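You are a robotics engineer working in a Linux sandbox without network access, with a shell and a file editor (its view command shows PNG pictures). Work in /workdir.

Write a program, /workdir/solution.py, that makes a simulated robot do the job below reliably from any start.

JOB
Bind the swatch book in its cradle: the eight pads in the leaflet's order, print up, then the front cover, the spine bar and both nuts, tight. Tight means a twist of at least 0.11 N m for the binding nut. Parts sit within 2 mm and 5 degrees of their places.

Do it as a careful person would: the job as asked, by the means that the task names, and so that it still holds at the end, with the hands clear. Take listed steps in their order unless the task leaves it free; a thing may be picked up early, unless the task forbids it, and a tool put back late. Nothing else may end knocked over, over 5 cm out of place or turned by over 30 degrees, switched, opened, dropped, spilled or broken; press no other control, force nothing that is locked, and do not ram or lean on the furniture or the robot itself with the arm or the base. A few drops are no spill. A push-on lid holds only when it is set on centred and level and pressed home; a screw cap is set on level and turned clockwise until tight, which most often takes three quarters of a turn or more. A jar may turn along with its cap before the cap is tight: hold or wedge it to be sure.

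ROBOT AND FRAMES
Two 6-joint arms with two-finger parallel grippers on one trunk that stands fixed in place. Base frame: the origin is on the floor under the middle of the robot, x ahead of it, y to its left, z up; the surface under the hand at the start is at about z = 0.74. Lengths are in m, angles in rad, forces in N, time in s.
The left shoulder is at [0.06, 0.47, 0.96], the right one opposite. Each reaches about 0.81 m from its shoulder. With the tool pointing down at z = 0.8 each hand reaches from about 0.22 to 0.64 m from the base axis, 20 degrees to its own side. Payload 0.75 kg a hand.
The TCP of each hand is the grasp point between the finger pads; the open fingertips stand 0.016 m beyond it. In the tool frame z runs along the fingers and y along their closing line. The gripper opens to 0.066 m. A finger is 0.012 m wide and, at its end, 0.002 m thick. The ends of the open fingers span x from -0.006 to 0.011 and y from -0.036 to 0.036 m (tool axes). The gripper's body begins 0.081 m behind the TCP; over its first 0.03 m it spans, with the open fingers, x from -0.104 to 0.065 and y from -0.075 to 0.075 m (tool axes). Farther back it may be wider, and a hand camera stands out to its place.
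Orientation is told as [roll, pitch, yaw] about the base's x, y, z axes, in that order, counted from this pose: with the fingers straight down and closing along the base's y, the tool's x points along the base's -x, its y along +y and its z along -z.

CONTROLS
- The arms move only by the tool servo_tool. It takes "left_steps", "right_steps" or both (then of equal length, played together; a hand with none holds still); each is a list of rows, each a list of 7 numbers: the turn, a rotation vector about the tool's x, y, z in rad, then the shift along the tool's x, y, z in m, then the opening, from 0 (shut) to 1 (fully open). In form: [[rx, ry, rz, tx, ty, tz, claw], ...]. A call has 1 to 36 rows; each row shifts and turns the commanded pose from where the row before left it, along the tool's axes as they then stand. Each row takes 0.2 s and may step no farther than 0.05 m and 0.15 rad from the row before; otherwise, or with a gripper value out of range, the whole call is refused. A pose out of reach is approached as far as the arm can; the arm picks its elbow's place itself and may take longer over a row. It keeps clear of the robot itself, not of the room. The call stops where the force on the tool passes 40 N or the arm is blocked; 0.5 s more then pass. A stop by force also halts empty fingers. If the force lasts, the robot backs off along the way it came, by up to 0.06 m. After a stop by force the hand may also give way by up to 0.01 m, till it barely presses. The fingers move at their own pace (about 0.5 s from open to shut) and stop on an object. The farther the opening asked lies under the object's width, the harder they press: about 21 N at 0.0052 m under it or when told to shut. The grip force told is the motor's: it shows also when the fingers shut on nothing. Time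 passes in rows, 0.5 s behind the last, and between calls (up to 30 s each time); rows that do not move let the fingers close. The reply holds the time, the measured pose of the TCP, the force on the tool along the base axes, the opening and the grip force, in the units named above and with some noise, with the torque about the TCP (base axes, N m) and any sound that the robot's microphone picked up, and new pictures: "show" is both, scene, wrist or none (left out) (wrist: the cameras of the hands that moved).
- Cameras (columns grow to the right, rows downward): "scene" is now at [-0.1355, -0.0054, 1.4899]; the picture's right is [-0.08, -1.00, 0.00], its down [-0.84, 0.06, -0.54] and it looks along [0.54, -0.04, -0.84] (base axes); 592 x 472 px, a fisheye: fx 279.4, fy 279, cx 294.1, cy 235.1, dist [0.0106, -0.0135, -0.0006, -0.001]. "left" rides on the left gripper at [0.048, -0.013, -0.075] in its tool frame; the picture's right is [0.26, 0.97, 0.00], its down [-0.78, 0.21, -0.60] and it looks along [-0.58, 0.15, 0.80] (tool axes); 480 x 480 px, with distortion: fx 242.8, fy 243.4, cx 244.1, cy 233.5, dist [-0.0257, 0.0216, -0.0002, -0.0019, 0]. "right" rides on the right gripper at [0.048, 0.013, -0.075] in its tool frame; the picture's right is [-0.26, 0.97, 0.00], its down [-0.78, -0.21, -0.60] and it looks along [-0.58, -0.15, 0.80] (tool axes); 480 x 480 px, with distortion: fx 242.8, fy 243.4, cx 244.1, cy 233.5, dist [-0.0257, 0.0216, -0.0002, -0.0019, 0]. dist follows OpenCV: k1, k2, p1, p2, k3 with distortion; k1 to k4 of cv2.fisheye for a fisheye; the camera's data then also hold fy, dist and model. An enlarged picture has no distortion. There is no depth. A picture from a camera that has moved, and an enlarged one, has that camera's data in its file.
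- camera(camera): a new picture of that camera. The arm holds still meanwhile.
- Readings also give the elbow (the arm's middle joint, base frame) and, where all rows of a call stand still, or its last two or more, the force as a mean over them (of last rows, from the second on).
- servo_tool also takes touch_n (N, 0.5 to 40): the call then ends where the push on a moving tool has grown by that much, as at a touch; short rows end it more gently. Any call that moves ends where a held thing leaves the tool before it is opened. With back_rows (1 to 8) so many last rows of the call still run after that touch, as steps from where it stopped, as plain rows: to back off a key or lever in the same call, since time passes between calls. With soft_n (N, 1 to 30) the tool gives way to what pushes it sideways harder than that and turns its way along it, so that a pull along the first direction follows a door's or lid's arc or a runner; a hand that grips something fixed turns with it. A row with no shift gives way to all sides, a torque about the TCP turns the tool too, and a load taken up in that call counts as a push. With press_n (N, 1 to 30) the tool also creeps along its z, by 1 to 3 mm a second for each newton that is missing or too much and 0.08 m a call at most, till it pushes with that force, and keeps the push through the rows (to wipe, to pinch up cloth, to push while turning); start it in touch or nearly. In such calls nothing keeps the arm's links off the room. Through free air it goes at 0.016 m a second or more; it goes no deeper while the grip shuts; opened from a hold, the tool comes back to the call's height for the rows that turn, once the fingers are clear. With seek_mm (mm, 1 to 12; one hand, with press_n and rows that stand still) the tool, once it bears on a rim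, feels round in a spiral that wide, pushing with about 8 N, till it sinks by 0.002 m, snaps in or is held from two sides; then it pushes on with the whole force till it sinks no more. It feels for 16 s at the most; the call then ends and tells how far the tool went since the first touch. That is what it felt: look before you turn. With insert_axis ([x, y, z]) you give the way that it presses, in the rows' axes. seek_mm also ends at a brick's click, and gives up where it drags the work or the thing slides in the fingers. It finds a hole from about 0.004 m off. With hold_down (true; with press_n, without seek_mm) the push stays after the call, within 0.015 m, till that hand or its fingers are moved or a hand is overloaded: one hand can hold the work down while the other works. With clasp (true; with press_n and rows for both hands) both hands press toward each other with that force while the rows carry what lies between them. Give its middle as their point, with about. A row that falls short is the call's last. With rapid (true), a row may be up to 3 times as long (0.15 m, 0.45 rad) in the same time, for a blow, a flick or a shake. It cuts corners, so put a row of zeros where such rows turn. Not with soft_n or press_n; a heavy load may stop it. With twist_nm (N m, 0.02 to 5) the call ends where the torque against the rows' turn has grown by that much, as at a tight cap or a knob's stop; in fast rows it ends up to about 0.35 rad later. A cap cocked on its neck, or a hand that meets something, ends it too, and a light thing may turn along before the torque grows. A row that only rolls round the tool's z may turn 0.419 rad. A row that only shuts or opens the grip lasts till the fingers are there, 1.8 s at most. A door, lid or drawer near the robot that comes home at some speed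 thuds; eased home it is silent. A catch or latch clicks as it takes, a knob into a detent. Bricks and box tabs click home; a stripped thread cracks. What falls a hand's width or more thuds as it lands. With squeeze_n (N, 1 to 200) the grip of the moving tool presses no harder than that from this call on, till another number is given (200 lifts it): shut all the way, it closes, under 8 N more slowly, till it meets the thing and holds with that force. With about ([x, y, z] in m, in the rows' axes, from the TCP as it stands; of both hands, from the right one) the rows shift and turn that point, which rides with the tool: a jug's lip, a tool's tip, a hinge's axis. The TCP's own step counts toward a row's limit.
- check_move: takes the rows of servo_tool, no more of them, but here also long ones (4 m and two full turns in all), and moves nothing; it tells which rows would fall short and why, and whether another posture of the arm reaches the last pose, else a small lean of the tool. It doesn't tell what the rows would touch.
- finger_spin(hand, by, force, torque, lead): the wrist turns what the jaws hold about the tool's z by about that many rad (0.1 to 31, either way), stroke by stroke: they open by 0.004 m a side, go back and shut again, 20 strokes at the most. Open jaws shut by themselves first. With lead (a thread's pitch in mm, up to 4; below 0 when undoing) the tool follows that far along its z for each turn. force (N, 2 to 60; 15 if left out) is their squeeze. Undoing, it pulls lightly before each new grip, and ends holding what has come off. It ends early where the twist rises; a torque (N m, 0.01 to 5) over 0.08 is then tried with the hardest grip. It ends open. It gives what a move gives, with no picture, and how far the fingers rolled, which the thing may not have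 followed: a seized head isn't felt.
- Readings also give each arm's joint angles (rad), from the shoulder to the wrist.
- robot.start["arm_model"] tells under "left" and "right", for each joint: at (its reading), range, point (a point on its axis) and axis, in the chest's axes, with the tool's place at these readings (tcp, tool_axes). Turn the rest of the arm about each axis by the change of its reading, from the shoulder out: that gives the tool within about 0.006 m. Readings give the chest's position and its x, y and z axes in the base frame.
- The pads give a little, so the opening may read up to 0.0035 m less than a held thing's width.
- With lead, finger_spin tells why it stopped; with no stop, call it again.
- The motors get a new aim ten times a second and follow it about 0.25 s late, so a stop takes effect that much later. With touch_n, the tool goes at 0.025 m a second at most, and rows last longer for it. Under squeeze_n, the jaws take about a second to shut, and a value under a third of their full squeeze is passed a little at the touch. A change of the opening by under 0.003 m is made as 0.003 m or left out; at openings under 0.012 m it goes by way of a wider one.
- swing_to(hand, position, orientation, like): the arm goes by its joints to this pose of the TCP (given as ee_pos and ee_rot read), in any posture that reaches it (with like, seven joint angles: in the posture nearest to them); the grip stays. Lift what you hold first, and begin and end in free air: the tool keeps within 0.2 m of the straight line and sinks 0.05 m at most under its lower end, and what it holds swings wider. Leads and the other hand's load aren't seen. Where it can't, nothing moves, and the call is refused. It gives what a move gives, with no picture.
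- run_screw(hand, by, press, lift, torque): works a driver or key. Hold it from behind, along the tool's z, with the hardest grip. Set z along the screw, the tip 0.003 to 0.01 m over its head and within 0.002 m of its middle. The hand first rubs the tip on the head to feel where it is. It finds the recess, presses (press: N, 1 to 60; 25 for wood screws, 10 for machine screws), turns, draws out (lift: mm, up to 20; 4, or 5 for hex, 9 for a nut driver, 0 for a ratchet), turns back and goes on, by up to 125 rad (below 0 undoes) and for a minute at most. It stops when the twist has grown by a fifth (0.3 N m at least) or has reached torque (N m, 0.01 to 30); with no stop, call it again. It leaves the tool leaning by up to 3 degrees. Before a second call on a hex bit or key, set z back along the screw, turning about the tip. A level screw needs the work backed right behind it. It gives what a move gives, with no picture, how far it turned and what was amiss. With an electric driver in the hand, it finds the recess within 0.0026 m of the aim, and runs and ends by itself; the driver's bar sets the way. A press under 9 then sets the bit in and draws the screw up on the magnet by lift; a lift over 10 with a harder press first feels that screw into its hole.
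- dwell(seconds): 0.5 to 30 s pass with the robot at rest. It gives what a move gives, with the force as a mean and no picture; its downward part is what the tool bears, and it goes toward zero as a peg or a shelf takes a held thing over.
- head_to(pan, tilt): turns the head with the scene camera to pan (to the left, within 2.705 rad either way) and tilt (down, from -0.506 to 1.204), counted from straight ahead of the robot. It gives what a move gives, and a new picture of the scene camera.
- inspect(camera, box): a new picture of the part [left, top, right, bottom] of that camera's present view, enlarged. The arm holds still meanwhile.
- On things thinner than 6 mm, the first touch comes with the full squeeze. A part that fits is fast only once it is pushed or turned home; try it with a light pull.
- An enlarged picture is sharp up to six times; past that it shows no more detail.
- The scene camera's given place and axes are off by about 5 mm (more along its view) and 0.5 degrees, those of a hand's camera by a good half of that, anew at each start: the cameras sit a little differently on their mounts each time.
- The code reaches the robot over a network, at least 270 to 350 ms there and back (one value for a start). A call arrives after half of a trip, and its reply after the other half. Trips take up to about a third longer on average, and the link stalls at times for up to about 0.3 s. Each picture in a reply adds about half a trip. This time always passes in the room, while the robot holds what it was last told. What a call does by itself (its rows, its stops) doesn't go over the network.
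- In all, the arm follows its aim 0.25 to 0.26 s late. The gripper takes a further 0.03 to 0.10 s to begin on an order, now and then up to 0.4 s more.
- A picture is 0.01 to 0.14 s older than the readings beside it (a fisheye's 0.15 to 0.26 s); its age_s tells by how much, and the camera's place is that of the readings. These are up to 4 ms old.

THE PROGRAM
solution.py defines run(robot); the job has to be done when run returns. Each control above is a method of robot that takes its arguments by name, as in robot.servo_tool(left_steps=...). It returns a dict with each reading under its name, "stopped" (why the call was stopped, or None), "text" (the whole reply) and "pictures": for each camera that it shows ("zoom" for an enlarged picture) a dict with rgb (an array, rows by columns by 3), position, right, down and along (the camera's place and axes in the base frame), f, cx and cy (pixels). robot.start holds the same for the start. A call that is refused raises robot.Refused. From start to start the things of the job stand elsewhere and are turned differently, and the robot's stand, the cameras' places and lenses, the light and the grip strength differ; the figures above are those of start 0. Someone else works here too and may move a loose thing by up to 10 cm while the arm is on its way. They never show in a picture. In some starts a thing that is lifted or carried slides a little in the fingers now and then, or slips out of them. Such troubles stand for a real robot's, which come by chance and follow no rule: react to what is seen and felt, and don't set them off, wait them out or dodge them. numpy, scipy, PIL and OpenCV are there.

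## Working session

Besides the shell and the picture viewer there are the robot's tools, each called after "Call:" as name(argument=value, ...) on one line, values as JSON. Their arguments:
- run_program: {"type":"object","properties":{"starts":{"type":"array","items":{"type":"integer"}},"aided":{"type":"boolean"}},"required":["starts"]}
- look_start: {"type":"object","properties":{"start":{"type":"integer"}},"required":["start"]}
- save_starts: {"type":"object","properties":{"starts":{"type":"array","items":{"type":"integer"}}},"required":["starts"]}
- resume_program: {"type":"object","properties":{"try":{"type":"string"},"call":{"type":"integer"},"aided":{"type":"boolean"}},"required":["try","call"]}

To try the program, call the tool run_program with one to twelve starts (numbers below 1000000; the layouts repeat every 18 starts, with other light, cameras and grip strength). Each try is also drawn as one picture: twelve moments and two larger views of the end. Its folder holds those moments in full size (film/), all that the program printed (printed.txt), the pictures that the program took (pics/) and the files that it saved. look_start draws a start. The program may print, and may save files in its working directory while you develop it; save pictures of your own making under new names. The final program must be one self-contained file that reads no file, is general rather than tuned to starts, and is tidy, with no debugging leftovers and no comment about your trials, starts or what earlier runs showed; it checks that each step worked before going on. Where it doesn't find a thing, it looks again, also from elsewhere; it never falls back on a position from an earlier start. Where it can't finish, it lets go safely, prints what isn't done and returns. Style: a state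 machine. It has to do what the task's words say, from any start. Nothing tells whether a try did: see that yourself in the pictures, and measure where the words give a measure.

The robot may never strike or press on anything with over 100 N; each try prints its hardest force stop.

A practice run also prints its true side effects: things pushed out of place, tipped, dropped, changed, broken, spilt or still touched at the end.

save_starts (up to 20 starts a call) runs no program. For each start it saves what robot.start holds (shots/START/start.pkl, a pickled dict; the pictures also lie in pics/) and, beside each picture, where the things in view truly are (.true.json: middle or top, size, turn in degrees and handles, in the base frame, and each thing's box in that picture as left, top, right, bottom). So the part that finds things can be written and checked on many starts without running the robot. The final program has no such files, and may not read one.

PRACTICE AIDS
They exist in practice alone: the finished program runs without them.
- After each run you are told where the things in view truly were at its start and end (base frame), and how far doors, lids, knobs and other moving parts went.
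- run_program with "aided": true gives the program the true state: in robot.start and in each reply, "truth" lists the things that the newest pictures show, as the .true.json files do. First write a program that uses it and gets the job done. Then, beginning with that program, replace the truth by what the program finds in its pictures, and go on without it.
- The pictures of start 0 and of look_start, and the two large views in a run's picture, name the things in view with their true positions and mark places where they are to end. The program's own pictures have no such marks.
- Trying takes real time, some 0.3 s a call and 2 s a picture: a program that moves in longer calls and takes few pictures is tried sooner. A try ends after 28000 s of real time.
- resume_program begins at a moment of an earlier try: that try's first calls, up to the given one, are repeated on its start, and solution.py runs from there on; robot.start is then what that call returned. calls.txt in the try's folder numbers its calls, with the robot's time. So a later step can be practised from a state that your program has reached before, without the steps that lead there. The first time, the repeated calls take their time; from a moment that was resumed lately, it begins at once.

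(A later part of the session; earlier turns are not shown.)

View /workdir/tmp/m.jpg

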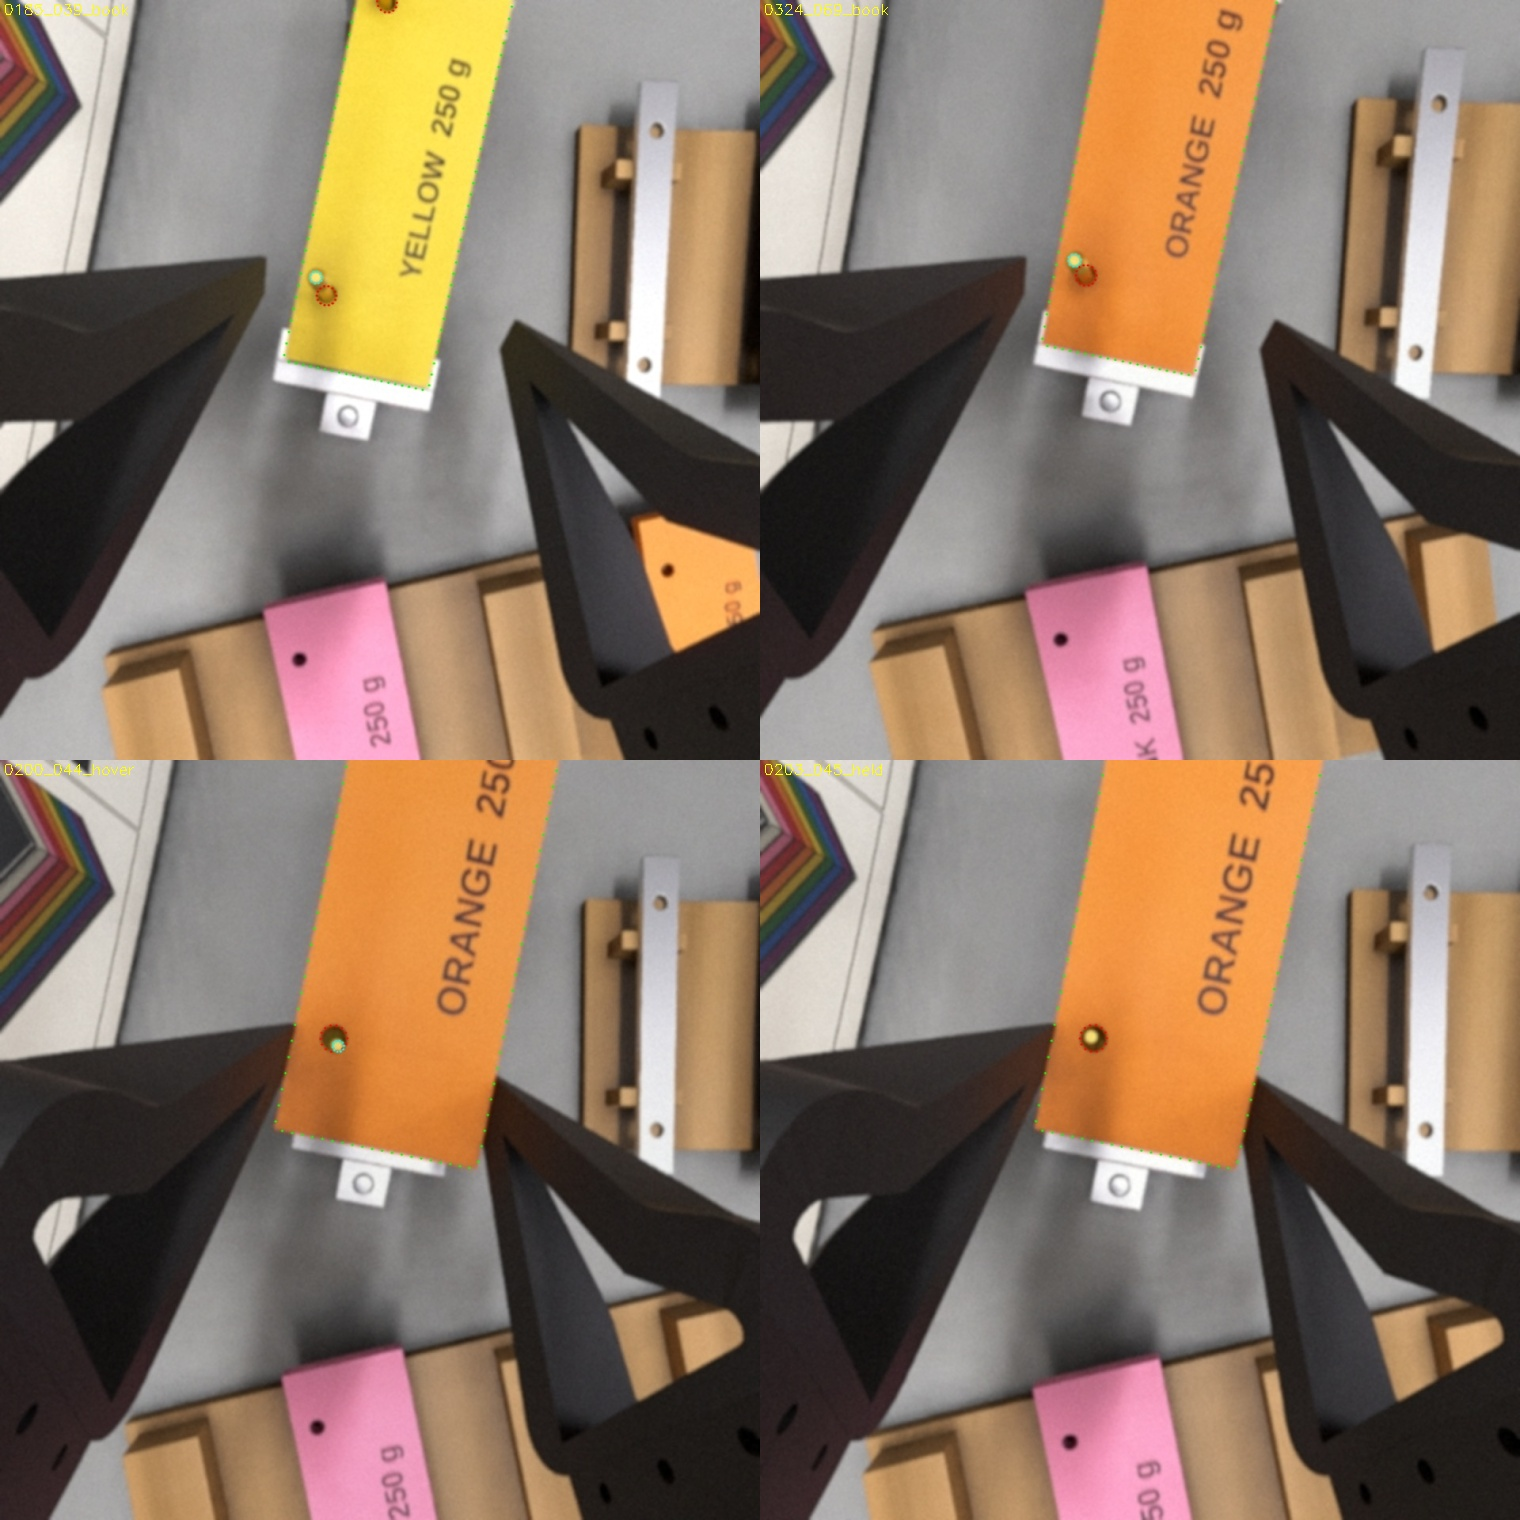

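```bash
cd /workdir && ls && wc -l src/*.py devhooks.py m0.py && cat build.sh res.sh m0.py devhooks.py
```

```text
an10.py
an11.py
an12.py
an13.py
an14.py
an15.py
an16.py
an2.py
an3.py
an4.py
an5.py
an6.py
an7.py
an8.py
an9.py
build.sh
crop.py
dev.py
devhooks.py
e1.py
e10.py
e11.py
e12.py
e13.py
e14.py
e15.py
e16.py
e17.py
e18.py
e2.py
e3.py
e4.py
e5.py
e6.py
e7.py
e8.py
e9.py
kin0.py
lib0.py
m0.py
m1.py
mont.py
pics
res.sh
runs
shots
solution.py
src
src_v1
start0
t1.py
t10.py
t11.py
t12.py
t2.py
t3.py
t4.py
t5.py
t6.py
t7.py
t8.py
t9.py
tmp
vis0.py
  153 src/a_geom.py
  251 src/b_arm.py
   64 src/c_view.py
  221 src/d_fit.py
  263 src/e_find.py
  153 src/f_grasp.py
  520 src/g_job.py
   80 devhooks.py
    3 m0.py
 1708 total
cat src/*.py devhooks.py $1 > solution.py
# usage: sh res.sh run call
(cat src/*.py devhooks.py; echo "RESUME=('$1',$2)"; cat ${3:-m1.py}) > solution.py

def run(robot):
    Binder(Spy(robot)).run()


import pickle, os, time as _time
np.set_printoptions(precision=2, suppress=True, linewidth=200)
_log = [None, 0, 0, 0, _time.time()]
def note(*a):
    if _log[0] is None: _log[0] = open('log.txt', 'w')
    print('%4d' % _log[1], *[('%.4g' % x if isinstance(x, (float, np.floating)) else x) for x in a], file=_log[0], flush=True)
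def keep(tag, rgb):
    os.makedirs('dev', exist_ok=True); _log[2] += 1
    cv2.imwrite('dev/%04d_%03d_%s.jpg' % (_log[1], _log[2] % 1000, tag), np.clip(rgb, 0, 255).astype(np.uint8)[..., ::-1], [cv2.IMWRITE_JPEG_QUALITY, 93])
def snap(tag, view, *items):
    im = cv2.resize(view.rgb, None, fx=2, fy=2, interpolation=cv2.INTER_CUBIC)
    for shape, W in items:
        M = inverse(view.pose) @ W; P, _, _, k = shape.edges(inverse(M)[:3, 3]); X = apply(M, P)
        for p, kk, z in zip(view.pixels(X), k, X[:, 2]):
            if z > 0.02 and np.abs(p).max() < 2000: cv2.circle(im, tuple(int(v) for v in np.round(((p + .5) * 2 - .5) * 8)), 7, [(0, 255, 0), (0, 128, 255), (255, 0, 0), (255, 0, 255), (0, 255, 255)][kk], -1, cv2.LINE_AA, 3)
    keep(tag, im)
class Spy:
    def __init__(s, robot): s.__dict__['r'] = robot
    def __getattr__(s, n):
        a = getattr(s.r, n)
        if n in ('start', 'Refused'): return a
        def f(**k):
            _log[1] += 1
            r = a(**k); s.__dict__['last'] = r; _log[3] = r.get('time', _log[3])
            if r.get('stopped'): note('STOPPED', n, r['stopped'])
            if 'truth' in r: s.__dict__['truth'] = r['truth']
            for line in r.get('text', '').splitlines():
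                if 'sound' in line.lower() or 'hear' in line.lower(): note('SOUND', line)
            return r
        return f
import io
class _P(pickle.Pickler):
    def persistent_id(s, o):
        if isinstance(o, Spy): return 'robot'
        if isinstance(o, type) and o.__module__ == Arm.__module__: return 'g:' + o.__name__
        for n in ('PAD', 'COVER', 'BAR', 'BACK', 'NUT'):
            if o is globals()[n]: return 'g:' + n
def _plain(o):
    if isinstance(o, Spy): return ('#robot',)
    for n in ('PAD', 'COVER', 'BAR', 'BACK', 'NUT'):
        if o is globals()[n]: return ('#global', n)
    if isinstance(o, tuple): return ('#tuple', [_plain(v) for v in o])
    if isinstance(o, dict): return {k: _plain(v) for k, v in o.items()}
    if isinstance(o, list): return [_plain(v) for v in o]
    if type(o).__name__ in ('Arm', 'Chain', 'Head', 'View', 'Plan'): return ('#obj', type(o).__name__, id(o), {k: _plain(v) for k, v in vars(o).items() if k not in ('image', 'views') or type(o).__name__ == 'Plan'})
    if callable(o): return ('#state', o.__name__)
    return o
def _back(o, robot, memo, binder):
    if isinstance(o, dict): return {k: _back(v, robot, memo, binder) for k, v in o.items()}
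    if isinstance(o, list): return [_back(v, robot, memo, binder) for v in o]
    if isinstance(o, tuple) and o and isinstance(o[0], str):
        if o[0] == '#robot': return robot
        if o[0] == '#tuple': return tuple(_back(o[1], robot, memo, binder))
        if o[0] == '#global': return globals()[o[1]]
        if o[0] == '#state': return getattr(binder, o[1])
        if o[0] == '#obj':
            if o[2] not in memo:
                c = globals()[o[1]]; memo[o[2]] = c.__new__(c); memo[o[2]].__dict__.update(_back(o[3], robot, memo, binder))
            return memo[o[2]]
    return o
def checkpoint(b, state):
    if state.__name__ != 'choose': note('==', state.__name__, b.todo[:1], 't=%.0f' % _log[3], 'real=%.0f' % (_time.time() - _log[4]))
    os.makedirs('dev', exist_ok=True); d = _plain(vars(b))
    if state.__name__ != 'calibrate': d['head'][3]['plan'] = None
    if state.__name__ == 'choose' and b.todo: return
    if isinstance(d['head'][3].get('whole'), tuple): d['head'][3]['whole'][3]['rgb'] = np.zeros(b.head.whole.rgb.shape, bool)[..., :1]
    import gzip; pickle.dump((d, state.__name__), gzip.open('dev/%04d.ckpt' % _log[1], 'wb'))
def resumed(robot, run, call):
    import gzip; d, state = pickle.load(gzip.open('/workdir/runs/%s/dev/%04d.ckpt' % (run, call))); _log[1] = call
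    b = Binder.__new__(Binder); b.__dict__.update(_back(d, robot, {}, b)); return b, getattr(b, state)

def truth_note(b, winder):
    if 'truth' in b.robot.start and len(winder.twists) % 8 == 0:
        snap('turn', b.arm.look())
        note('   truth', [(x['name'][:5], x['centre'], x['yaw'], x.get('tilt')) for x in b.robot.truth if ('nut' in x['name'] or 'bar' in x['name'] or 'back' in x['name']) and x['centre'][2] > .78])
def trouble_picture(b):
    if b.head.whole is not None:
        keep('trouble', b.head.zoom([0.48, 0, 0.76], 130).rgb)
```

```bash
cd /workdir && cat src/a_geom.py src/b_arm.py src/c_view.py
```

```text
"""Binds the swatch book: eight pads, the front cover, the spine bar and two nuts."""
import cv2
import numpy as np
from scipy.optimize import least_squares, linear_sum_assignment

# ---------------------------------------------------------------- geometry

EX, EY, EZ = np.eye(3)
TOOL_DOWN = np.diag([-1.0, 1.0, -1.0])


def unit(v):
    return v / (np.linalg.norm(v, axis=-1, keepdims=True) + 1e-12)


def rot(w):
    return cv2.Rodrigues(np.asarray(w, float))[0]


def rotvec(R):
    v = 0.5 * np.array([R[2, 1] - R[1, 2], R[0, 2] - R[2, 0], R[1, 0] - R[0, 1]])
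    s, c = np.linalg.norm(v), 0.5 * (np.trace(R) - 1)
    if c < -0.99:
        return cv2.Rodrigues(np.ascontiguousarray(R))[0].ravel()
    return v * (np.arctan2(s, c) / s if s > 1e-9 else 1.0)


def frame(R=None, p=(0, 0, 0)):
    M = np.eye(4)
    if R is not None:
        M[:3, :3] = R
    M[:3, 3] = p
    return M


def shift(*p):
    return frame(None, p if len(p) == 3 else p[0])


def inverse(M):
    return frame(M[:3, :3].T, -M[:3, :3].T @ M[:3, 3])


def apply(M, X):
    return np.asarray(X, float) @ M[:3, :3].T + M[:3, 3]


def small(x):
    """The motion of a shift x[:3] and a turn x[3:]."""
    return frame(rot(x[3:]), x[:3])


def gap(A, B):
    """The motion that leads from A to B, in the axes of A."""
    D = inverse(A) @ B
    return np.r_[D[:3, 3], rotvec(D[:3, :3])]


def flat(x, y, z, yaw):
    return frame(rot(yaw * EZ), (x, y, z))


def yaw_of(M):
    return np.arctan2(M[1, 0], M[0, 0])


def between(A, B, share):
    """The pose that lies a share of the straight way from A to B."""
    return frame(A[:3, :3] @ rot(share * rotvec(A[:3, :3].T @ B[:3, :3])), A[:3, 3] + share * (B - A)[:3, 3])


def levelled(M):
    return flat(*M[:3, 3], yaw_of(M))


def tilt_of(M):
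    return np.arccos(np.clip(M[2, 2], -1, 1))


def wrap(a):
    return (a + np.pi) % (2 * np.pi) - np.pi


def angles_of(R):
    A = R @ TOOL_DOWN
    return [float(np.arctan2(A[2, 1], A[2, 2])), float(-np.arcsin(A[2, 0])), float(np.arctan2(A[1, 0], A[0, 0]))]


def from_angles(a):
    return rot(a[2] * EZ) @ rot(a[1] * EY) @ rot(a[0] * EX) @ TOOL_DOWN


def leaning(azimuth, lean, side=0.0):
    """Tool axes with the fingers leaning toward an azimuth, the camera on top, the closing line tipped by side."""
    ahead = np.array([np.cos(azimuth), np.sin(azimuth), 0.0])
    z = np.sin(lean) * ahead - np.cos(lean) * EZ
    x = np.cos(lean) * ahead + np.sin(lean) * EZ
    return rot(side * ahead) @ np.column_stack([x, np.cross(z, x), z])


class Chain:
    """Kinematics of one arm. Joint angles are signed so that both arms follow the same formulas."""

    MOVING = [0, 1, 3, 4, 5, 6]

    def __init__(self, start, hand):
        model = start["arm_model"][hand]
        point = np.array(model["point"]) + np.round(start["chest position"], 3)
        mirror = np.sign(model["axis"][0][2])
        self.sign = np.array([mirror, 1, 1, mirror, 1, mirror])
        self.range = np.sort(np.array(model["range"])[self.MOVING] * self.sign[:, None], axis=1)
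        self.shoulder = point[1]
        upper = point[3] - point[1]
        self.upper = np.linalg.norm(upper)
        self.crook = np.arctan2(upper @ np.cross(model["axis"][1], EZ), upper[2]) - model["at"][1]
        self.fore = np.linalg.norm(point[5] - point[3])
        self.hand = np.linalg.norm(np.array(model["tcp"]) - model["point"][5])

    def joints(self, readings):
        return np.array(readings)[self.MOVING] * self.sign

    def readings(self, q):
        return [float(a) for a in np.insert(q * self.sign, 2, 0.0)]

    def links(self, q):
        """The tool's pose, and a point and the direction of each joint's axis."""
        turn = rot(q[0] * EZ)
        elbow = self.shoulder + self.upper * turn @ [np.sin(q[1] + self.crook), 0, np.cos(q[1] + self.crook)]
        fore = turn @ rot((q[1] + q[2]) * EY)
        wrist = elbow + self.fore * fore[:, 2]
        rolled = fore @ rot(q[3] * EZ)
        R = rolled @ rot(q[4] * EY) @ rot(q[5] * EZ)
        points = np.array([self.shoulder, self.shoulder, elbow, wrist, wrist, wrist])
        axes = np.array([EZ, turn[:, 1], turn[:, 1], fore[:, 2], rolled[:, 1], R[:, 2]])
        return frame(R, wrist + self.hand * R[:, 2]), points, axes

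    def pose(self, q):
        return self.links(q)[0]

    def jacobian(self, q):
        M, points, axes = self.links(q)
        return np.vstack([np.cross(axes, M[:3, 3] - points).T, axes.T])

    def solve(self, M):
        """Joint angles for a pose, elbow up; for one out of reach, those of the nearly straight arm."""
        w = M[:3, 3] - self.hand * M[:3, 2] - self.shoulder
        c = np.clip((w @ w - self.upper ** 2 - self.fore ** 2) / (2 * self.upper * self.fore), -0.9, 0.995)
        bend = np.arccos(c)
        lift = np.arctan2(np.hypot(w[0], w[1]), w[2]) - np.arctan2(self.fore * np.sin(bend), self.upper + self.fore * c)
        waist = np.arctan2(w[1], w[0])
        W = (rot(waist * EZ) @ rot((lift + bend) * EY)).T @ M[:3, :3]
        return np.array([waist, lift - self.crook, bend + self.crook, np.arctan2(W[1, 2], W[0, 2]),
                         np.arccos(np.clip(W[2, 2], -1, 1)), np.arctan2(W[2, 1], -W[2, 0])])


# ---------------------------------------------------------------- arms

class Trouble(Exception):
    """A step did not work out."""


class Arm:
    """One arm: its readings, the play of its joints, and the map from readings to where the tool truly is."""

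    JOINT_NOISE = np.array([1.0, 3.5, 4.0, 2.0, 3.0, 3.0]) * 1e-3
    # offsets of the six joints, then shift and turn of the shoulder, then of the tool
    ERROR_SPREAD = np.repeat([0.03, 0.008, 0.01, 0.0015, 0.005], [6, 3, 3, 3, 3])
    FULL_WIDTH = 0.066

    def __init__(self, robot, hand):
        self.robot, self.hand = robot, hand
        self.chain = Chain(robot.start, hand)
        self.inward = -np.sign(self.chain.shoulder[1])
        self.claw = self.told_claw = 1.0
        self.parked, self.mounted, self.held = False, False, None
        self.sag = np.array([0, 0.02, 0.008, 0, 0, 0.0])
        self.play = np.array([1.5, 11, 6, 2, 2, 2]) * 1e-3
        self.doubt = np.array([np.diag([(2 * n) ** 2, (0.3 * p) ** 2]) for n, p in zip(self.JOINT_NOISE, self.play)])
        self.errors = np.zeros(len(self.ERROR_SPREAD))
        self.sightings = []
        self.read(robot.start)
        self.command = self.chain.pose(self.q)
        self.mount = inverse(self.chain.pose(self.q)) @ View(robot.start["pictures"][hand]).pose

    def read(self, reply):
        h = self.hand
        q = self.chain.joints(reply[h + "_joint angles"])
        M = self.chain.pose(q)
        miss = np.r_[np.array(reply[h + "_ee_pos"]) - M[:3, 3], rotvec(from_angles(reply[h + "_ee_rot"]) @ M[:3, :3].T)]
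        weight = np.repeat([1 / 0.08, 1 / 1.2], 3)
        J = self.chain.jacobian(q) * weight[:, None]
        self.q = q + np.linalg.solve(J.T @ J + np.eye(6) / 0.55 ** 2, J.T @ (miss * weight))
        self.width, self.force, self.moment = reply[h + "_width"], np.array(reply[h + "_contact_force"]), np.array(reply[h + "_moment"])

    # -- where the tool truly is

    def place(self, q, errors=None):
        """The tool's pose on the table for joint readings q."""
        e = self.errors if errors is None else errors
        base = shift(self.chain.shoulder)
        return base @ small(e[6:12]) @ inverse(base) @ self.chain.pose(q + e[:6]) @ small(e[12:])

    def refit(self):
        """Fits the arm's errors to the camera poses that pictures of the table have given."""
        floor = np.diag(np.repeat([0.0006, 0.003], 3) ** 2)
        weights = [np.linalg.cholesky(np.linalg.inv(np.linalg.inv(known) + floor)).T for _, _, known in self.sightings]

        def misses(e):
            return np.concatenate([e / self.ERROR_SPREAD] + [
                w @ gap(camera, self.place(q, e) @ self.mount) for (q, camera, _), w in zip(self.sightings, weights)])

        self.errors = least_squares(misses, self.errors, loss="soft_l1", f_scale=2, x_scale=0.01).x

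    @property
    def tool(self):
        return self.place(self.q)

    def joints_for(self, M, within=2e-5):
        q = self.chain.solve(M)
        wish = M
        for _ in range(6):
            miss = inverse(self.place(q)) @ M
            if np.abs(miss - np.eye(4)).max() < within:
                break
            wish = wish @ miss
            q = self.chain.solve(wish)
        return q

    def margin(self, q):
        """How far the joints stay from their limits and the elbow from straight, in rad."""
        low, high = self.chain.range.T
        return min((q - low).min(), (high - q).min() + 0.02, 0.25 * (q[2] - self.chain.crook - 0.2), 0.3 * (q[4] - 0.12))

    def look(self):
        view = View(self.robot.camera(camera=self.hand)["pictures"][self.hand])
        view.pose = self.tool @ self.mount
        Fingers(self.width).hide(view, inverse(self.mount))
        return view

    def measure_mount(self):
        """Finds the camera's place on the gripper from the fingers' outline at two openings."""
        views = []
        for claw in (0.3, 1.0):
            self.fingers(claw)
            views.append((View(self.robot.camera(camera=self.hand)["pictures"][self.hand]), Fingers(self.width)))
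        for guess in (shift(x, y, 0) for x in (0, 0.005, -0.005) for y in (0, 0.005, -0.005)):
            fit = Fit([(view, shape, lambda x: inverse(self.mount) @ guess @ small(x)) for view, shape in views],
                      np.repeat([0.004, 0.005], 3), 16)
            if min(fit.support(0), fit.support(1)) > 0.75:
                self.mount = inverse(guess @ small(fit.x)) @ self.mount
                return True
        return False

    # -- moving

    @property
    def aim(self):
        return self.chain.solve(self.command)

    def row(self, M):
        """The row that takes the command to a pose. The robot keeps four decimals; the rest goes into the next row."""
        move = np.round(gap(self.command, M), 4)
        self.command = self.command @ small(move)
        return [*move[3:].tolist(), *move[:3].tolist(), float(self.claw)]

    def play_rows(self, rows, **options):
        """Sends rows, after one for the fingers if their opening is new; gives why the arm stopped, or None."""
        if self.claw != self.told_claw:
            rows = [[0, 0, 0, 0, 0, 0, float(self.claw)]] + rows
        self.told_claw, self.parked = self.claw, False
        for k in range(0, len(rows), 36):
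            reply = self.robot.servo_tool(**{self.hand + "_steps": rows[k:k + 36]}, **options)
            self.read(reply)
            if reply["stopped"]:
                self.command = self.chain.pose(self.q)
                return reply["stopped"]
        return None

    def rows(self, aims, step):
        """Rows that take the command through these joint positions, at most a step at a time."""
        low, high = self.chain.range.T
        aims = [np.clip(a, np.maximum(low, [-9, -9, self.chain.crook + 0.08, -9, -9, -9]), high - 0.002) for a in aims]
        rows = []
        for last, aim in zip([self.aim] + aims, aims):
            count, longest = 1 + int(np.abs(aim - last).max() / (4 * step)), 1.0
            while longest > step:
                poses = [self.chain.pose(q) for q in np.linspace(last, aim, count + 1)]
                moves = np.array([gap(A, B) for A, B in zip(poses, poses[1:])])
                longest = max(np.linalg.norm(moves[:, :3], axis=1).max(), np.linalg.norm(moves[:, 3:], axis=1).max() / 3.5)
                count = max(count + 1, int(count * longest / step))
            rows += [self.row(M) for M in poses[1:]]
        return rows

    def learn(self, way):
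        """Refines each joint's sag and play from where it came to rest after moving one way."""
        for j in np.flatnonzero(way):
            H = np.array([1.0, -way[j]])
            P = self.doubt[j] + np.diag([(0.7 * self.JOINT_NOISE[j]) ** 2, 0])
            gain = P @ H / (H @ P @ H + (0.7 * self.JOINT_NOISE[j]) ** 2)
            change = gain * (self.q[j] - self.aim[j] - H @ [self.sag[j], self.play[j]])
            self.sag[j] += change[0]
            self.play[j] = np.clip(self.play[j] + change[1], 0, 0.02)
            self.doubt[j] = P - np.outer(gain, H @ P)

    def follow(self, path, step=0.03, free=True, **options):
        """Goes through joint positions in one move; one through free air also tells about the joints."""
        aims, last = [], self.q
        for q in path:
            way = np.where(np.abs(q - last) > 0.003, np.sign(q - last), 0)
            aims += [last - self.sag + way * self.play, q - self.sag + way * self.play][len(aims) > 0:]
            last = q
        stopped = self.play_rows(self.rows(aims, step), **options)
        if free and not stopped:
            self.learn(way)
        return stopped

    def line(self, start, goal, spacing=0.025):
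        whole = gap(start, goal)
        count = int(1 + np.linalg.norm(whole[:3]) / spacing + np.linalg.norm(whole[3:]) / (8 * spacing))
        return [self.joints_for(between(start, goal, k / count)) for k in range(1, count + 1)]

    def glide(self, goal, step=0.012, free=True):
        """Moves the tool along a straight line."""
        if self.follow(self.line(self.tool, goal), step, free):
            raise Trouble(f"the {self.hand} arm met something")

    def travel(self, goal, height=0.885):
        """Rises to a safe height, crosses over and comes down on the goal."""
        start = self.tool
        up, over = (shift(0, 0, max(0.0, height - M[2, 3])) @ M for M in (start, goal))
        path = self.line(start, up) if start[2, 3] < height - 0.005 else []
        path += self.line(up, over, 0.08) + (self.line(over, goal) if goal[2, 3] < height else [])
        if self.follow(path):
            raise Trouble(f"the {self.hand} arm met something")

    def park(self):
        if not self.parked:
            self.travel(frame(leaning(0.94 * self.inward, 0.5), [0.36, -0.45 * self.inward, 0.98]))
            self.parked = True

    def shifts(self, steps, turn=np.zeros(3)):
        """Rows that shift the tool by these steps along the table's axes, and turn it in the first of them."""
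        inverse_jacobian = np.linalg.inv(self.chain.jacobian(self.q))
        here = self.tool[:3, 3]
        gain = np.column_stack([self.place(self.q + 1e-5 * dq)[:3, 3] - here for dq in inverse_jacobian.T[:3]]) / 1e-5
        M = frame(rot(turn) @ self.command[:3, :3], self.command[:3, 3])
        return [self.row(shift(np.linalg.solve(gain, way)) @ M) for way in np.cumsum(steps, axis=0)]

    def miss(self, goal, point):
        """The shift and the turn by which a frame that rides with the tool falls short of a goal."""
        now = self.tool @ point
        return np.r_[goal[:3, 3] - now[:3, 3], rotvec(goal[:3, :3] @ now[:3, :3].T)]

    def come_again(self, change, turn):
        """Rises and comes down by the same way each time, so that friction acts alike, with a shift and a turn."""
        aside = 0.001 * unit(np.cross(EZ, self.tool[:3, 3] - self.chain.shoulder))
        steps = [0.01 * EZ] * 2 + [0.004 * EZ + 2 * aside + change / 2] * 2 + [-2.5 * aside] * 2 + [0 * EZ, aside] + [-0.004 * EZ] * 7
        if self.play_rows(self.shifts(steps[:2]) + self.shifts(steps[2:], turn)):
            raise Trouble(f"the {self.hand} arm met something")

    def hover(self, goal, point, slack, tries=14):
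        """Brings a frame that rides with the tool down on a goal, within a slack: sideways, in height, tilt and turn.

        Each arrival scatters, so later misses are made up for only in part."""
        for k in range(tries):
            miss = self.miss(goal, point)
            turn = np.clip(miss[3:], -0.08, 0.08) * (np.abs(miss[3:]) > 0.7 * np.array(slack)[[2, 2, 3]]).any()
            sure = np.clip(miss[:3], -0.0015, 0.0015) * (1 - max(0.3, 1 / max(k, 1)))
            self.come_again(miss[:3] - sure - np.cross(turn, (self.tool @ point - self.tool)[:3, 3]), turn)
            miss = self.miss(goal, point)
            note("  hover", miss * 1e3)  #DEV
            if (np.abs([np.hypot(*miss[:2]), miss[2], np.hypot(*miss[3:5]), miss[5]]) <= np.multiply(slack, 1 + 0.05 * k)).all():
                return True
        return False

    def sink(self, point, height, step=0.008, over=None):
        """Lowers a frame that rides with the tool to a height, keeping it over a spot; False if something holds it up."""
        lead, now = 0.0, (self.tool @ point)[:3, 3]
        while now[2] > height + 0.0007:
            down = np.clip(0.7 * (now[2] - height), 0.0012, step)
            back = np.zeros(3)
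            if over is not None:
                outward = unit((now - self.chain.shoulder) * [1, 1, 0])
                back = 0.4 * np.clip(outward @ (over - now), -0.002, 0.002) * outward
            count = int(np.ceil(down / 0.006))
            stopped = self.play_rows(self.shifts([(back - down * EZ) / count] * count))
            before, now = now, (self.tool @ point)[:3, 3]
            lead = max(0.0, lead + down - (before - now)[2])
            note("  sink", now * 1e3, lead * 1e3)  #DEV
            if stopped or lead > 0.005:
                return False
        return True

    def rise(self, height):
        count = int(np.ceil(height / 0.006))
        if self.play_rows(self.shifts([height / count * EZ] * count)):
            raise Trouble(f"the {self.hand} arm met something")

    def fingers(self, claw, rows=3, **options):
        self.claw = claw
        self.play_rows([[0, 0, 0, 0, 0, 0, float(claw)]] * rows, **options)

    def claw_for(self, shape, gap):
        return min(1.0, (shape.width + 2 * gap) / self.FULL_WIDTH)


# ---------------------------------------------------------------- pictures

class View:
    """A picture with its camera."""

    def __init__(self, picture):
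        self.rgb = np.ascontiguousarray(picture["rgb"])
        self.image = cv2.GaussianBlur(self.rgb.astype(np.float32), (0, 0), 0.7)
        u, _, v = np.linalg.svd(np.column_stack([picture["right"], picture["down"], picture["along"]]))
        self.pose = frame(u @ v, picture["position"])
        self.focal = np.array([picture["f"], picture.get("fy", picture["f"])])
        self.centre = np.array([picture["cx"], picture["cy"]])
        self.dist, self.fisheye = picture.get("dist"), picture.get("model") == "fisheye"
        self.hidden = np.zeros(self.rgb.shape[:2], np.uint8)

    def pixels(self, X):
        """Where points given in the camera's axes appear."""
        x = X[..., :2] / np.maximum(X[..., 2:], 1e-4)
        if self.dist is not None:
            r2, k = (x ** 2).sum(-1, keepdims=True), self.dist
            if self.fisheye:
                r = np.sqrt(r2) + 1e-12
                t = np.arctan(r)
                x = x * t * np.polyval([k[3], k[2], k[1], k[0], 1], t * t) / r
            else:
                a, b = x[..., :1], x[..., 1:]
                x = x * (1 + r2 * (k[0] + r2 * k[1])) + np.concatenate(
                    [2 * k[2] * a * b + k[3] * (r2 + 2 * a * a), k[2] * (r2 + 2 * b * b) + 2 * k[3] * a * b], -1)
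        return x * self.focal + self.centre

    def project(self, X):
        return self.pixels(apply(inverse(self.pose), X))

    def rays(self, uv):
        """Directions on the table's axes in which pixels look."""
        uv = np.asarray(uv, float)
        X = np.concatenate([(uv - self.centre) / self.focal, np.ones_like(uv[..., :1])], -1)
        for _ in range(0 if self.dist is None else 8):
            X[..., :2] += (uv - self.pixels(X)) / self.focal
        return unit(X) @ self.pose[:3, :3].T

    def ground(self, uv, z):
        d = self.rays(uv)
        return self.pose[:3, 3] + d * (z - self.pose[2, 3]) / d[..., 2:]

    def colours(self, uv):
        grid = uv.reshape(-1, uv.shape[-2] if uv.ndim > 1 else 1, 2).astype(np.float32)
        out = cv2.remap(self.image, grid[..., 0], grid[..., 1], cv2.INTER_LINEAR, borderMode=cv2.BORDER_REPLICATE)
        return out.reshape(*uv.shape[:-1], 3)

    def cover(self, X, border):
        """Marks the hull of points, given in the camera's axes, as hiding what lies behind."""
        flatly = X[:, :2] / np.maximum(X[:, 2:], 0.004) * self.focal + self.centre
        near = np.abs(flatly - self.centre).max(1, keepdims=True) < 1.2 * self.centre.max()
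        hull = cv2.convexHull(np.round(np.where(near, self.pixels(X), flatly)).astype(np.int32))
        cv2.fillConvexPoly(self.hidden, hull, 1)
        cv2.polylines(self.hidden, [hull], True, 1, 2 * border - 1)

    def shows(self, uv, border=3):
        size = np.array(self.rgb.shape[1::-1])
        i = np.clip(uv, 0, size - 1).astype(int)
        return ((uv > border) & (uv < size - 1 - border)).all(-1) & (self.hidden[i[..., 1], i[..., 0]] == 0)
```

```bash
cd /workdir && cat src/d_fit.py
```

```text
# ---------------------------------------------------------------- shapes, and fitting their edges to pictures
# A part's origin is the middle of its top face; x runs along it, y toward its holes, z up.

POST_X, POST_Y, POST_RADIUS, TIP_RADIUS, POST_HEIGHT = 0.05, 0.016, 0.0025, 0.0015, 0.054
RIM, LOWER, HOLE, POST, TIP = range(5)


def ring(centre, radius, count, inward=False):
    a = np.arange(count) * 2 * np.pi / count
    out = np.column_stack([np.cos(a), np.sin(a), 0 * a])
    return centre + radius * out, np.cross(EZ, out), -out if inward else out


def line(a, b, out, step):
    count = max(2, int(np.linalg.norm(np.subtract(b, a)) / step) + 1)
    return np.linspace(a, b, count), np.tile(unit(np.subtract(b, a)), (count, 1)), np.tile(out, (count, 1))


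def joined(pieces):
    """Points, directions along the edge, directions away from the face, and kinds."""
    return [np.concatenate([p[0][k] for p in pieces]) for k in range(3)] + [
        np.concatenate([np.full(len(p[0][0]), p[1]) for p in pieces])]


class Plate:
    def __init__(self, length, width, thickness, hole_y, hole_radius=0.0033, dull=True, grips=(0.03, 0.04, 0.05, 0.058, 0.066)):
        self.length, self.width, self.thickness, self.grips = length, width, thickness, grips
        self.hole_y, self.hole_radius, self.dull = hole_y, hole_radius, dull
        self.holes = np.array([[-POST_X, hole_y, 0], [POST_X, hole_y, 0]])
        x, y = np.meshgrid(np.linspace(-0.46, 0.46, 12) * length, np.array([-0.4, -0.15, 0.15, 0.4]) * width)
        self.face = np.column_stack([x.ravel(), y.ravel(), 0 * x.ravel()])

    def sides(self):
        a, b = self.length / 2, self.width / 2
        for s in (1, -1):
            yield line([0.002 - a, s * b, 0], [a - 0.002, s * b, 0], s * EY, 0.004)
            yield line([s * a, 0.002 - b, 0], [s * a, b - 0.002, 0], s * EX, 0.0025)

    def edges(self, eye):
        pieces = [(ring(h, self.hole_radius, 14, True), HOLE) for h in self.holes]
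        for P, T, out in self.sides():
            pieces.append(((P, T, out), RIM))
            if unit(eye - P.mean(0)) @ out[0] > 0.15:
                pieces.append(((P - self.thickness * EZ, T, out - 2 * EZ), LOWER))
        return joined(pieces)


class Posts:
    """The posts in the back cover's axes, from a height up."""

    dull, face = False, np.zeros((1, 3))

    def __init__(self, low, places=(-POST_X, POST_X)):
        self.low, self.feet = low, np.array([[x, POST_Y, 0] for x in places])

    def pieces(self, eye):
        for foot in self.feet:
            yield ring(foot + POST_HEIGHT * EZ, TIP_RADIUS, 10), TIP
            if np.linalg.norm((eye - foot)[:2]) > 0.25 * eye[2]:
                for out in np.outer((1, -1), unit(np.cross(EZ, eye - foot))):
                    side = foot + POST_RADIUS * out
                    yield line(side + (self.low + 0.003) * EZ, side + (POST_HEIGHT - 0.002) * EZ, out, 0.002), POST

    def edges(self, eye):
        return joined(list(self.pieces(eye)))


class Back(Plate):
    """The back cover with its two posts. The cradle's brackets hide its corners."""

    def edges(self, eye):
        pieces = [(line([-0.058, s * self.width / 2, 0], [0.058, s * self.width / 2, 0], s * EY, 0.004), RIM) for s in (1, -1)]
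        for s in (1, -1):
            if unit(eye - s * self.length / 2 * EX) @ (s * EX) < 0:
                pieces.append((line([s * self.length / 2, -0.02, 0], [s * self.length / 2, 0.02, 0], s * EX, 0.003), RIM))
        return joined(pieces + [piece for piece in Posts(0.0).pieces(eye) if piece[1] == POST])


class Nut:
    radius, width, bore, thickness, dull = 0.0103, 0.02, 0.0027, 0.012, False
    face = ring(np.zeros(3), 0.0065, 16)[0]

    def edges(self, eye):
        P, T, out = ring(np.zeros(3), self.radius, 36)
        front = np.einsum("ij,ij->i", unit(eye - P), out) > 0.12
        return joined([((P, T, out), RIM), (ring(np.zeros(3), self.bore, 16, True), HOLE),
                       ((P[front] - self.thickness * EZ, T[front], out[front] - 2 * EZ), LOWER)])


PAD, COVER = Plate(0.15, 0.052, 0.005, POST_Y), Plate(0.15, 0.052, 0.003, POST_Y)
BAR = Plate(0.14, 0.016, 0.003, 0.0, 0.003, dull=False, grips=(0.018, 0.052, 0.062))
BACK, NUT, RAIL = Back(0.15, 0.052, 0.003, POST_Y), Nut(), Plate(0.1, 0.024, 0.005, 0.0, grips=(0.01, 0.03))


def face_colour(view, shape, M):
    """The colour of a part's top face; M leads from the part's axes to the camera's."""
    uv = view.pixels(apply(M, shape.face))
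    seen = view.shows(uv)
    return np.median(view.colours(uv)[seen], axis=0) if seen.sum() >= 4 else None


class EdgeSearch:
    """The colour steps that lie near a shape's expected edges in one picture."""

    def __init__(self, view, shape, place, x, reach):
        M = place(x)
        P, T, out, kind = shape.edges(inverse(M)[:3, 3])
        X = apply(M, P)
        uv = view.pixels(X)
        seen = view.shows(uv) & (X[:, 2] > 0.02)
        P, T, out, uv, self.kind = P[seen], T[seen], out[seen], uv[seen], kind[seen]
        self.share, self.empty = seen.mean(), seen.sum() < 6
        if self.empty:
            return
        along = unit(view.pixels(apply(M, P + 1e-4 * T)) - uv)
        normal = along[:, ::-1] * [1, -1]
        normal *= np.where(np.sum(normal * (view.pixels(apply(M, P + 1e-4 * out)) - uv), 1) < 0, -1, 1)[:, None]
        self.slope = np.stack([np.sum(normal * (view.pixels(apply(place(x + 1e-5 * e), P)) - uv), 1) / 1e-5
                               for e in np.eye(len(x))], 1)
        k = np.arange(-reach - 3, reach + 1.01, 0.5)
        track = uv[:, None] + k[:, None] * normal[:, None]
        aside = along[:, None] * np.where(np.isin(self.kind, (HOLE, TIP)), 0.4, 1.5)[:, None, None]
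        colours = (view.colours(track) + view.colours(track + aside) + view.colours(track - aside)) / 3
        step = np.linalg.norm(colours[:, 2:] - colours[:, :-2], axis=-1)
        a, b, c = step[:, 4:-2], step[:, 5:-1], step[:, 6:]
        self.offset = k[6:-2] + 0.25 * np.clip((a - c) / np.minimum(a - 2 * b + c, -1e-6), -1, 1)
        level = 1.5 + 0.02 * np.linalg.norm(colours[:, 6:-2], axis=-1)
        self.strength = (b >= a) * (b > c) * b ** 2 / (b ** 2 + level ** 2) * view.shows(track[:, 6:-2], 2)
        self.strength *= np.minimum(1, 0.25 + 2 * b / (step.max(1, keepdims=True) + 1e-6))
        face = face_colour(view, shape, M)
        if shape.dull and face is not None:
            inner = colours[:, 1:-7] + 12
            tint = np.linalg.norm(unit(inner) - unit(face + 12), axis=-1) / 0.1
            shade = np.log(np.linalg.norm(inner, axis=-1) / np.linalg.norm(face + 12)) / 0.35
            like = 0.1 + 0.9 * np.exp(-0.5 * (tint ** 2 + shade ** 2))
            self.strength *= np.where(np.isin(self.kind, (RIM, HOLE))[:, None], like, 0.6)

    def pull(self, dx, blur):
        """For each edge point, how far off the likeliest step lies, and how much it counts."""
        off = self.offset - (self.slope @ dx)[:, None]
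        w = self.strength * np.exp(-0.5 * (off / blur) ** 2)
        total = w.sum(1)
        return (w * off).sum(1) / (total + 1e-9), total / (total + 0.2)


class Fit:
    """Finds the numbers x that lay shapes' edges on the edges in pictures.

    Each sight is (view, shape, place); place(x) leads from the shape's axes to the camera's.
    spread tells how far from zero x is expected, reach how many pixels away the edges may be."""

    PIXEL_NOISE = 1.0

    def __init__(self, sights, spread, reach):
        prior = np.diag(1 / np.square(spread))
        self.x, self.information = np.zeros(len(spread)), prior
        for far in [r for r in (reach, reach / 2) if r > 4] + [4, 3]:
            searches = [EdgeSearch(*sight, self.x, far) for sight in sights]
            usable = [s for s in searches if not s.empty]
            dx = np.zeros_like(self.x)
            for blur in np.geomspace(0.5 * far if far > 3 else 0.8, max(0.55, 0.12 * far), 8):
                H, g = prior.copy(), -prior @ (self.x + dx)
                for s in usable:
                    off, weight = s.pull(dx, blur)
                    weighted = s.slope.T * weight / max(self.PIXEL_NOISE, blur) ** 2
                    H += weighted @ s.slope
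                    g += weighted @ off
                dx += np.linalg.solve(H, g)
            self.x, self.information = self.x + dx, H
        self.searches, self.rest = searches, dx

    def support(self, index=0, kinds=(RIM, HOLE)):
        """The share of a sight's edge points of these kinds that have a clear step within a pixel."""
        s = self.searches[index]
        chosen = np.isin(s.kind, kinds)
        if s.empty or chosen.sum() < 4:
            return 0.0
        near = np.abs(s.offset - (s.slope @ self.rest)[:, None]) < 1.0
        return float(((s.strength * near).max(1) > 0.3)[chosen].mean())


FREE, ON_TABLE = np.ones(6), np.array([1, 1, 1e-3, 1e-3, 1e-3, 1])


def fit_part(views, shape, M, spread, reach):
    """Refines a part's pose M in pictures whose cameras are known; spread is along and about the part's axes."""
    fit = Fit([(v, shape, lambda x, eye=inverse(v.pose): eye @ M @ small(x)) for v in views], spread, reach)
    return M @ small(fit.x), fit


class Fingers:
    """The outline of both fingers' ends in the tool's axes. Points are those of the finger on +y with the jaws shut."""

    TOP, TOE = np.array([0.0095, 0.0002, 0.0161]), np.array([-0.0005, 0.0, 0.0153])
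    BACK, HEEL = np.array([0.0155, 0.0201, -0.02]), np.array([-0.0208, 0.0056, -0.04])
    BULK = np.array([[0.017, 0.024, -0.025], [0.030, 0.014, -0.045], [0.030, 0.034, -0.045], [0.02, 0.012, -0.06],
                     [-0.034, 0.006, -0.062], [-0.034, 0.03, -0.075], [0.01, 0.04, -0.075], [-0.02, 0.04, -0.045]])
    dull, face = False, np.zeros((1, 3))

    def __init__(self, width):
        self.width = width

    def corners(self, points, side):
        return (np.array(points) + self.width / 2 * EY) * [1, side, 1]

    def edges(self, eye):
        pieces = []
        for side in (1, -1):
            top, toe, back, heel = self.corners([self.TOP, self.TOE, self.BACK, self.HEEL], side)
            for a, b, begin, end, out, step in ((top, back, 0.06, 0.6, EX, 0.0016), (top, toe, 0.15, 0.85, 0.3 * EZ - side * EY, 0.0012),
                                                (toe, heel, 0.04, 0.9, -side * EY, 0.0026)):
                pieces.append((line(a + begin * (b - a), a + end * (b - a), out, step), RIM))
        return joined(pieces)

    def hide(self, view, M):
        """Marks in a hand's picture what the fingers cover; M leads from the tool's axes to the camera's."""
        for side in (1, -1):
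            for points in ([self.TOP, self.TOE, self.BACK, self.HEEL, self.BULK[0], self.BULK[-1]], [self.HEEL, *self.BULK]):
                view.cover(apply(M, self.corners(points, side)), 3)
```

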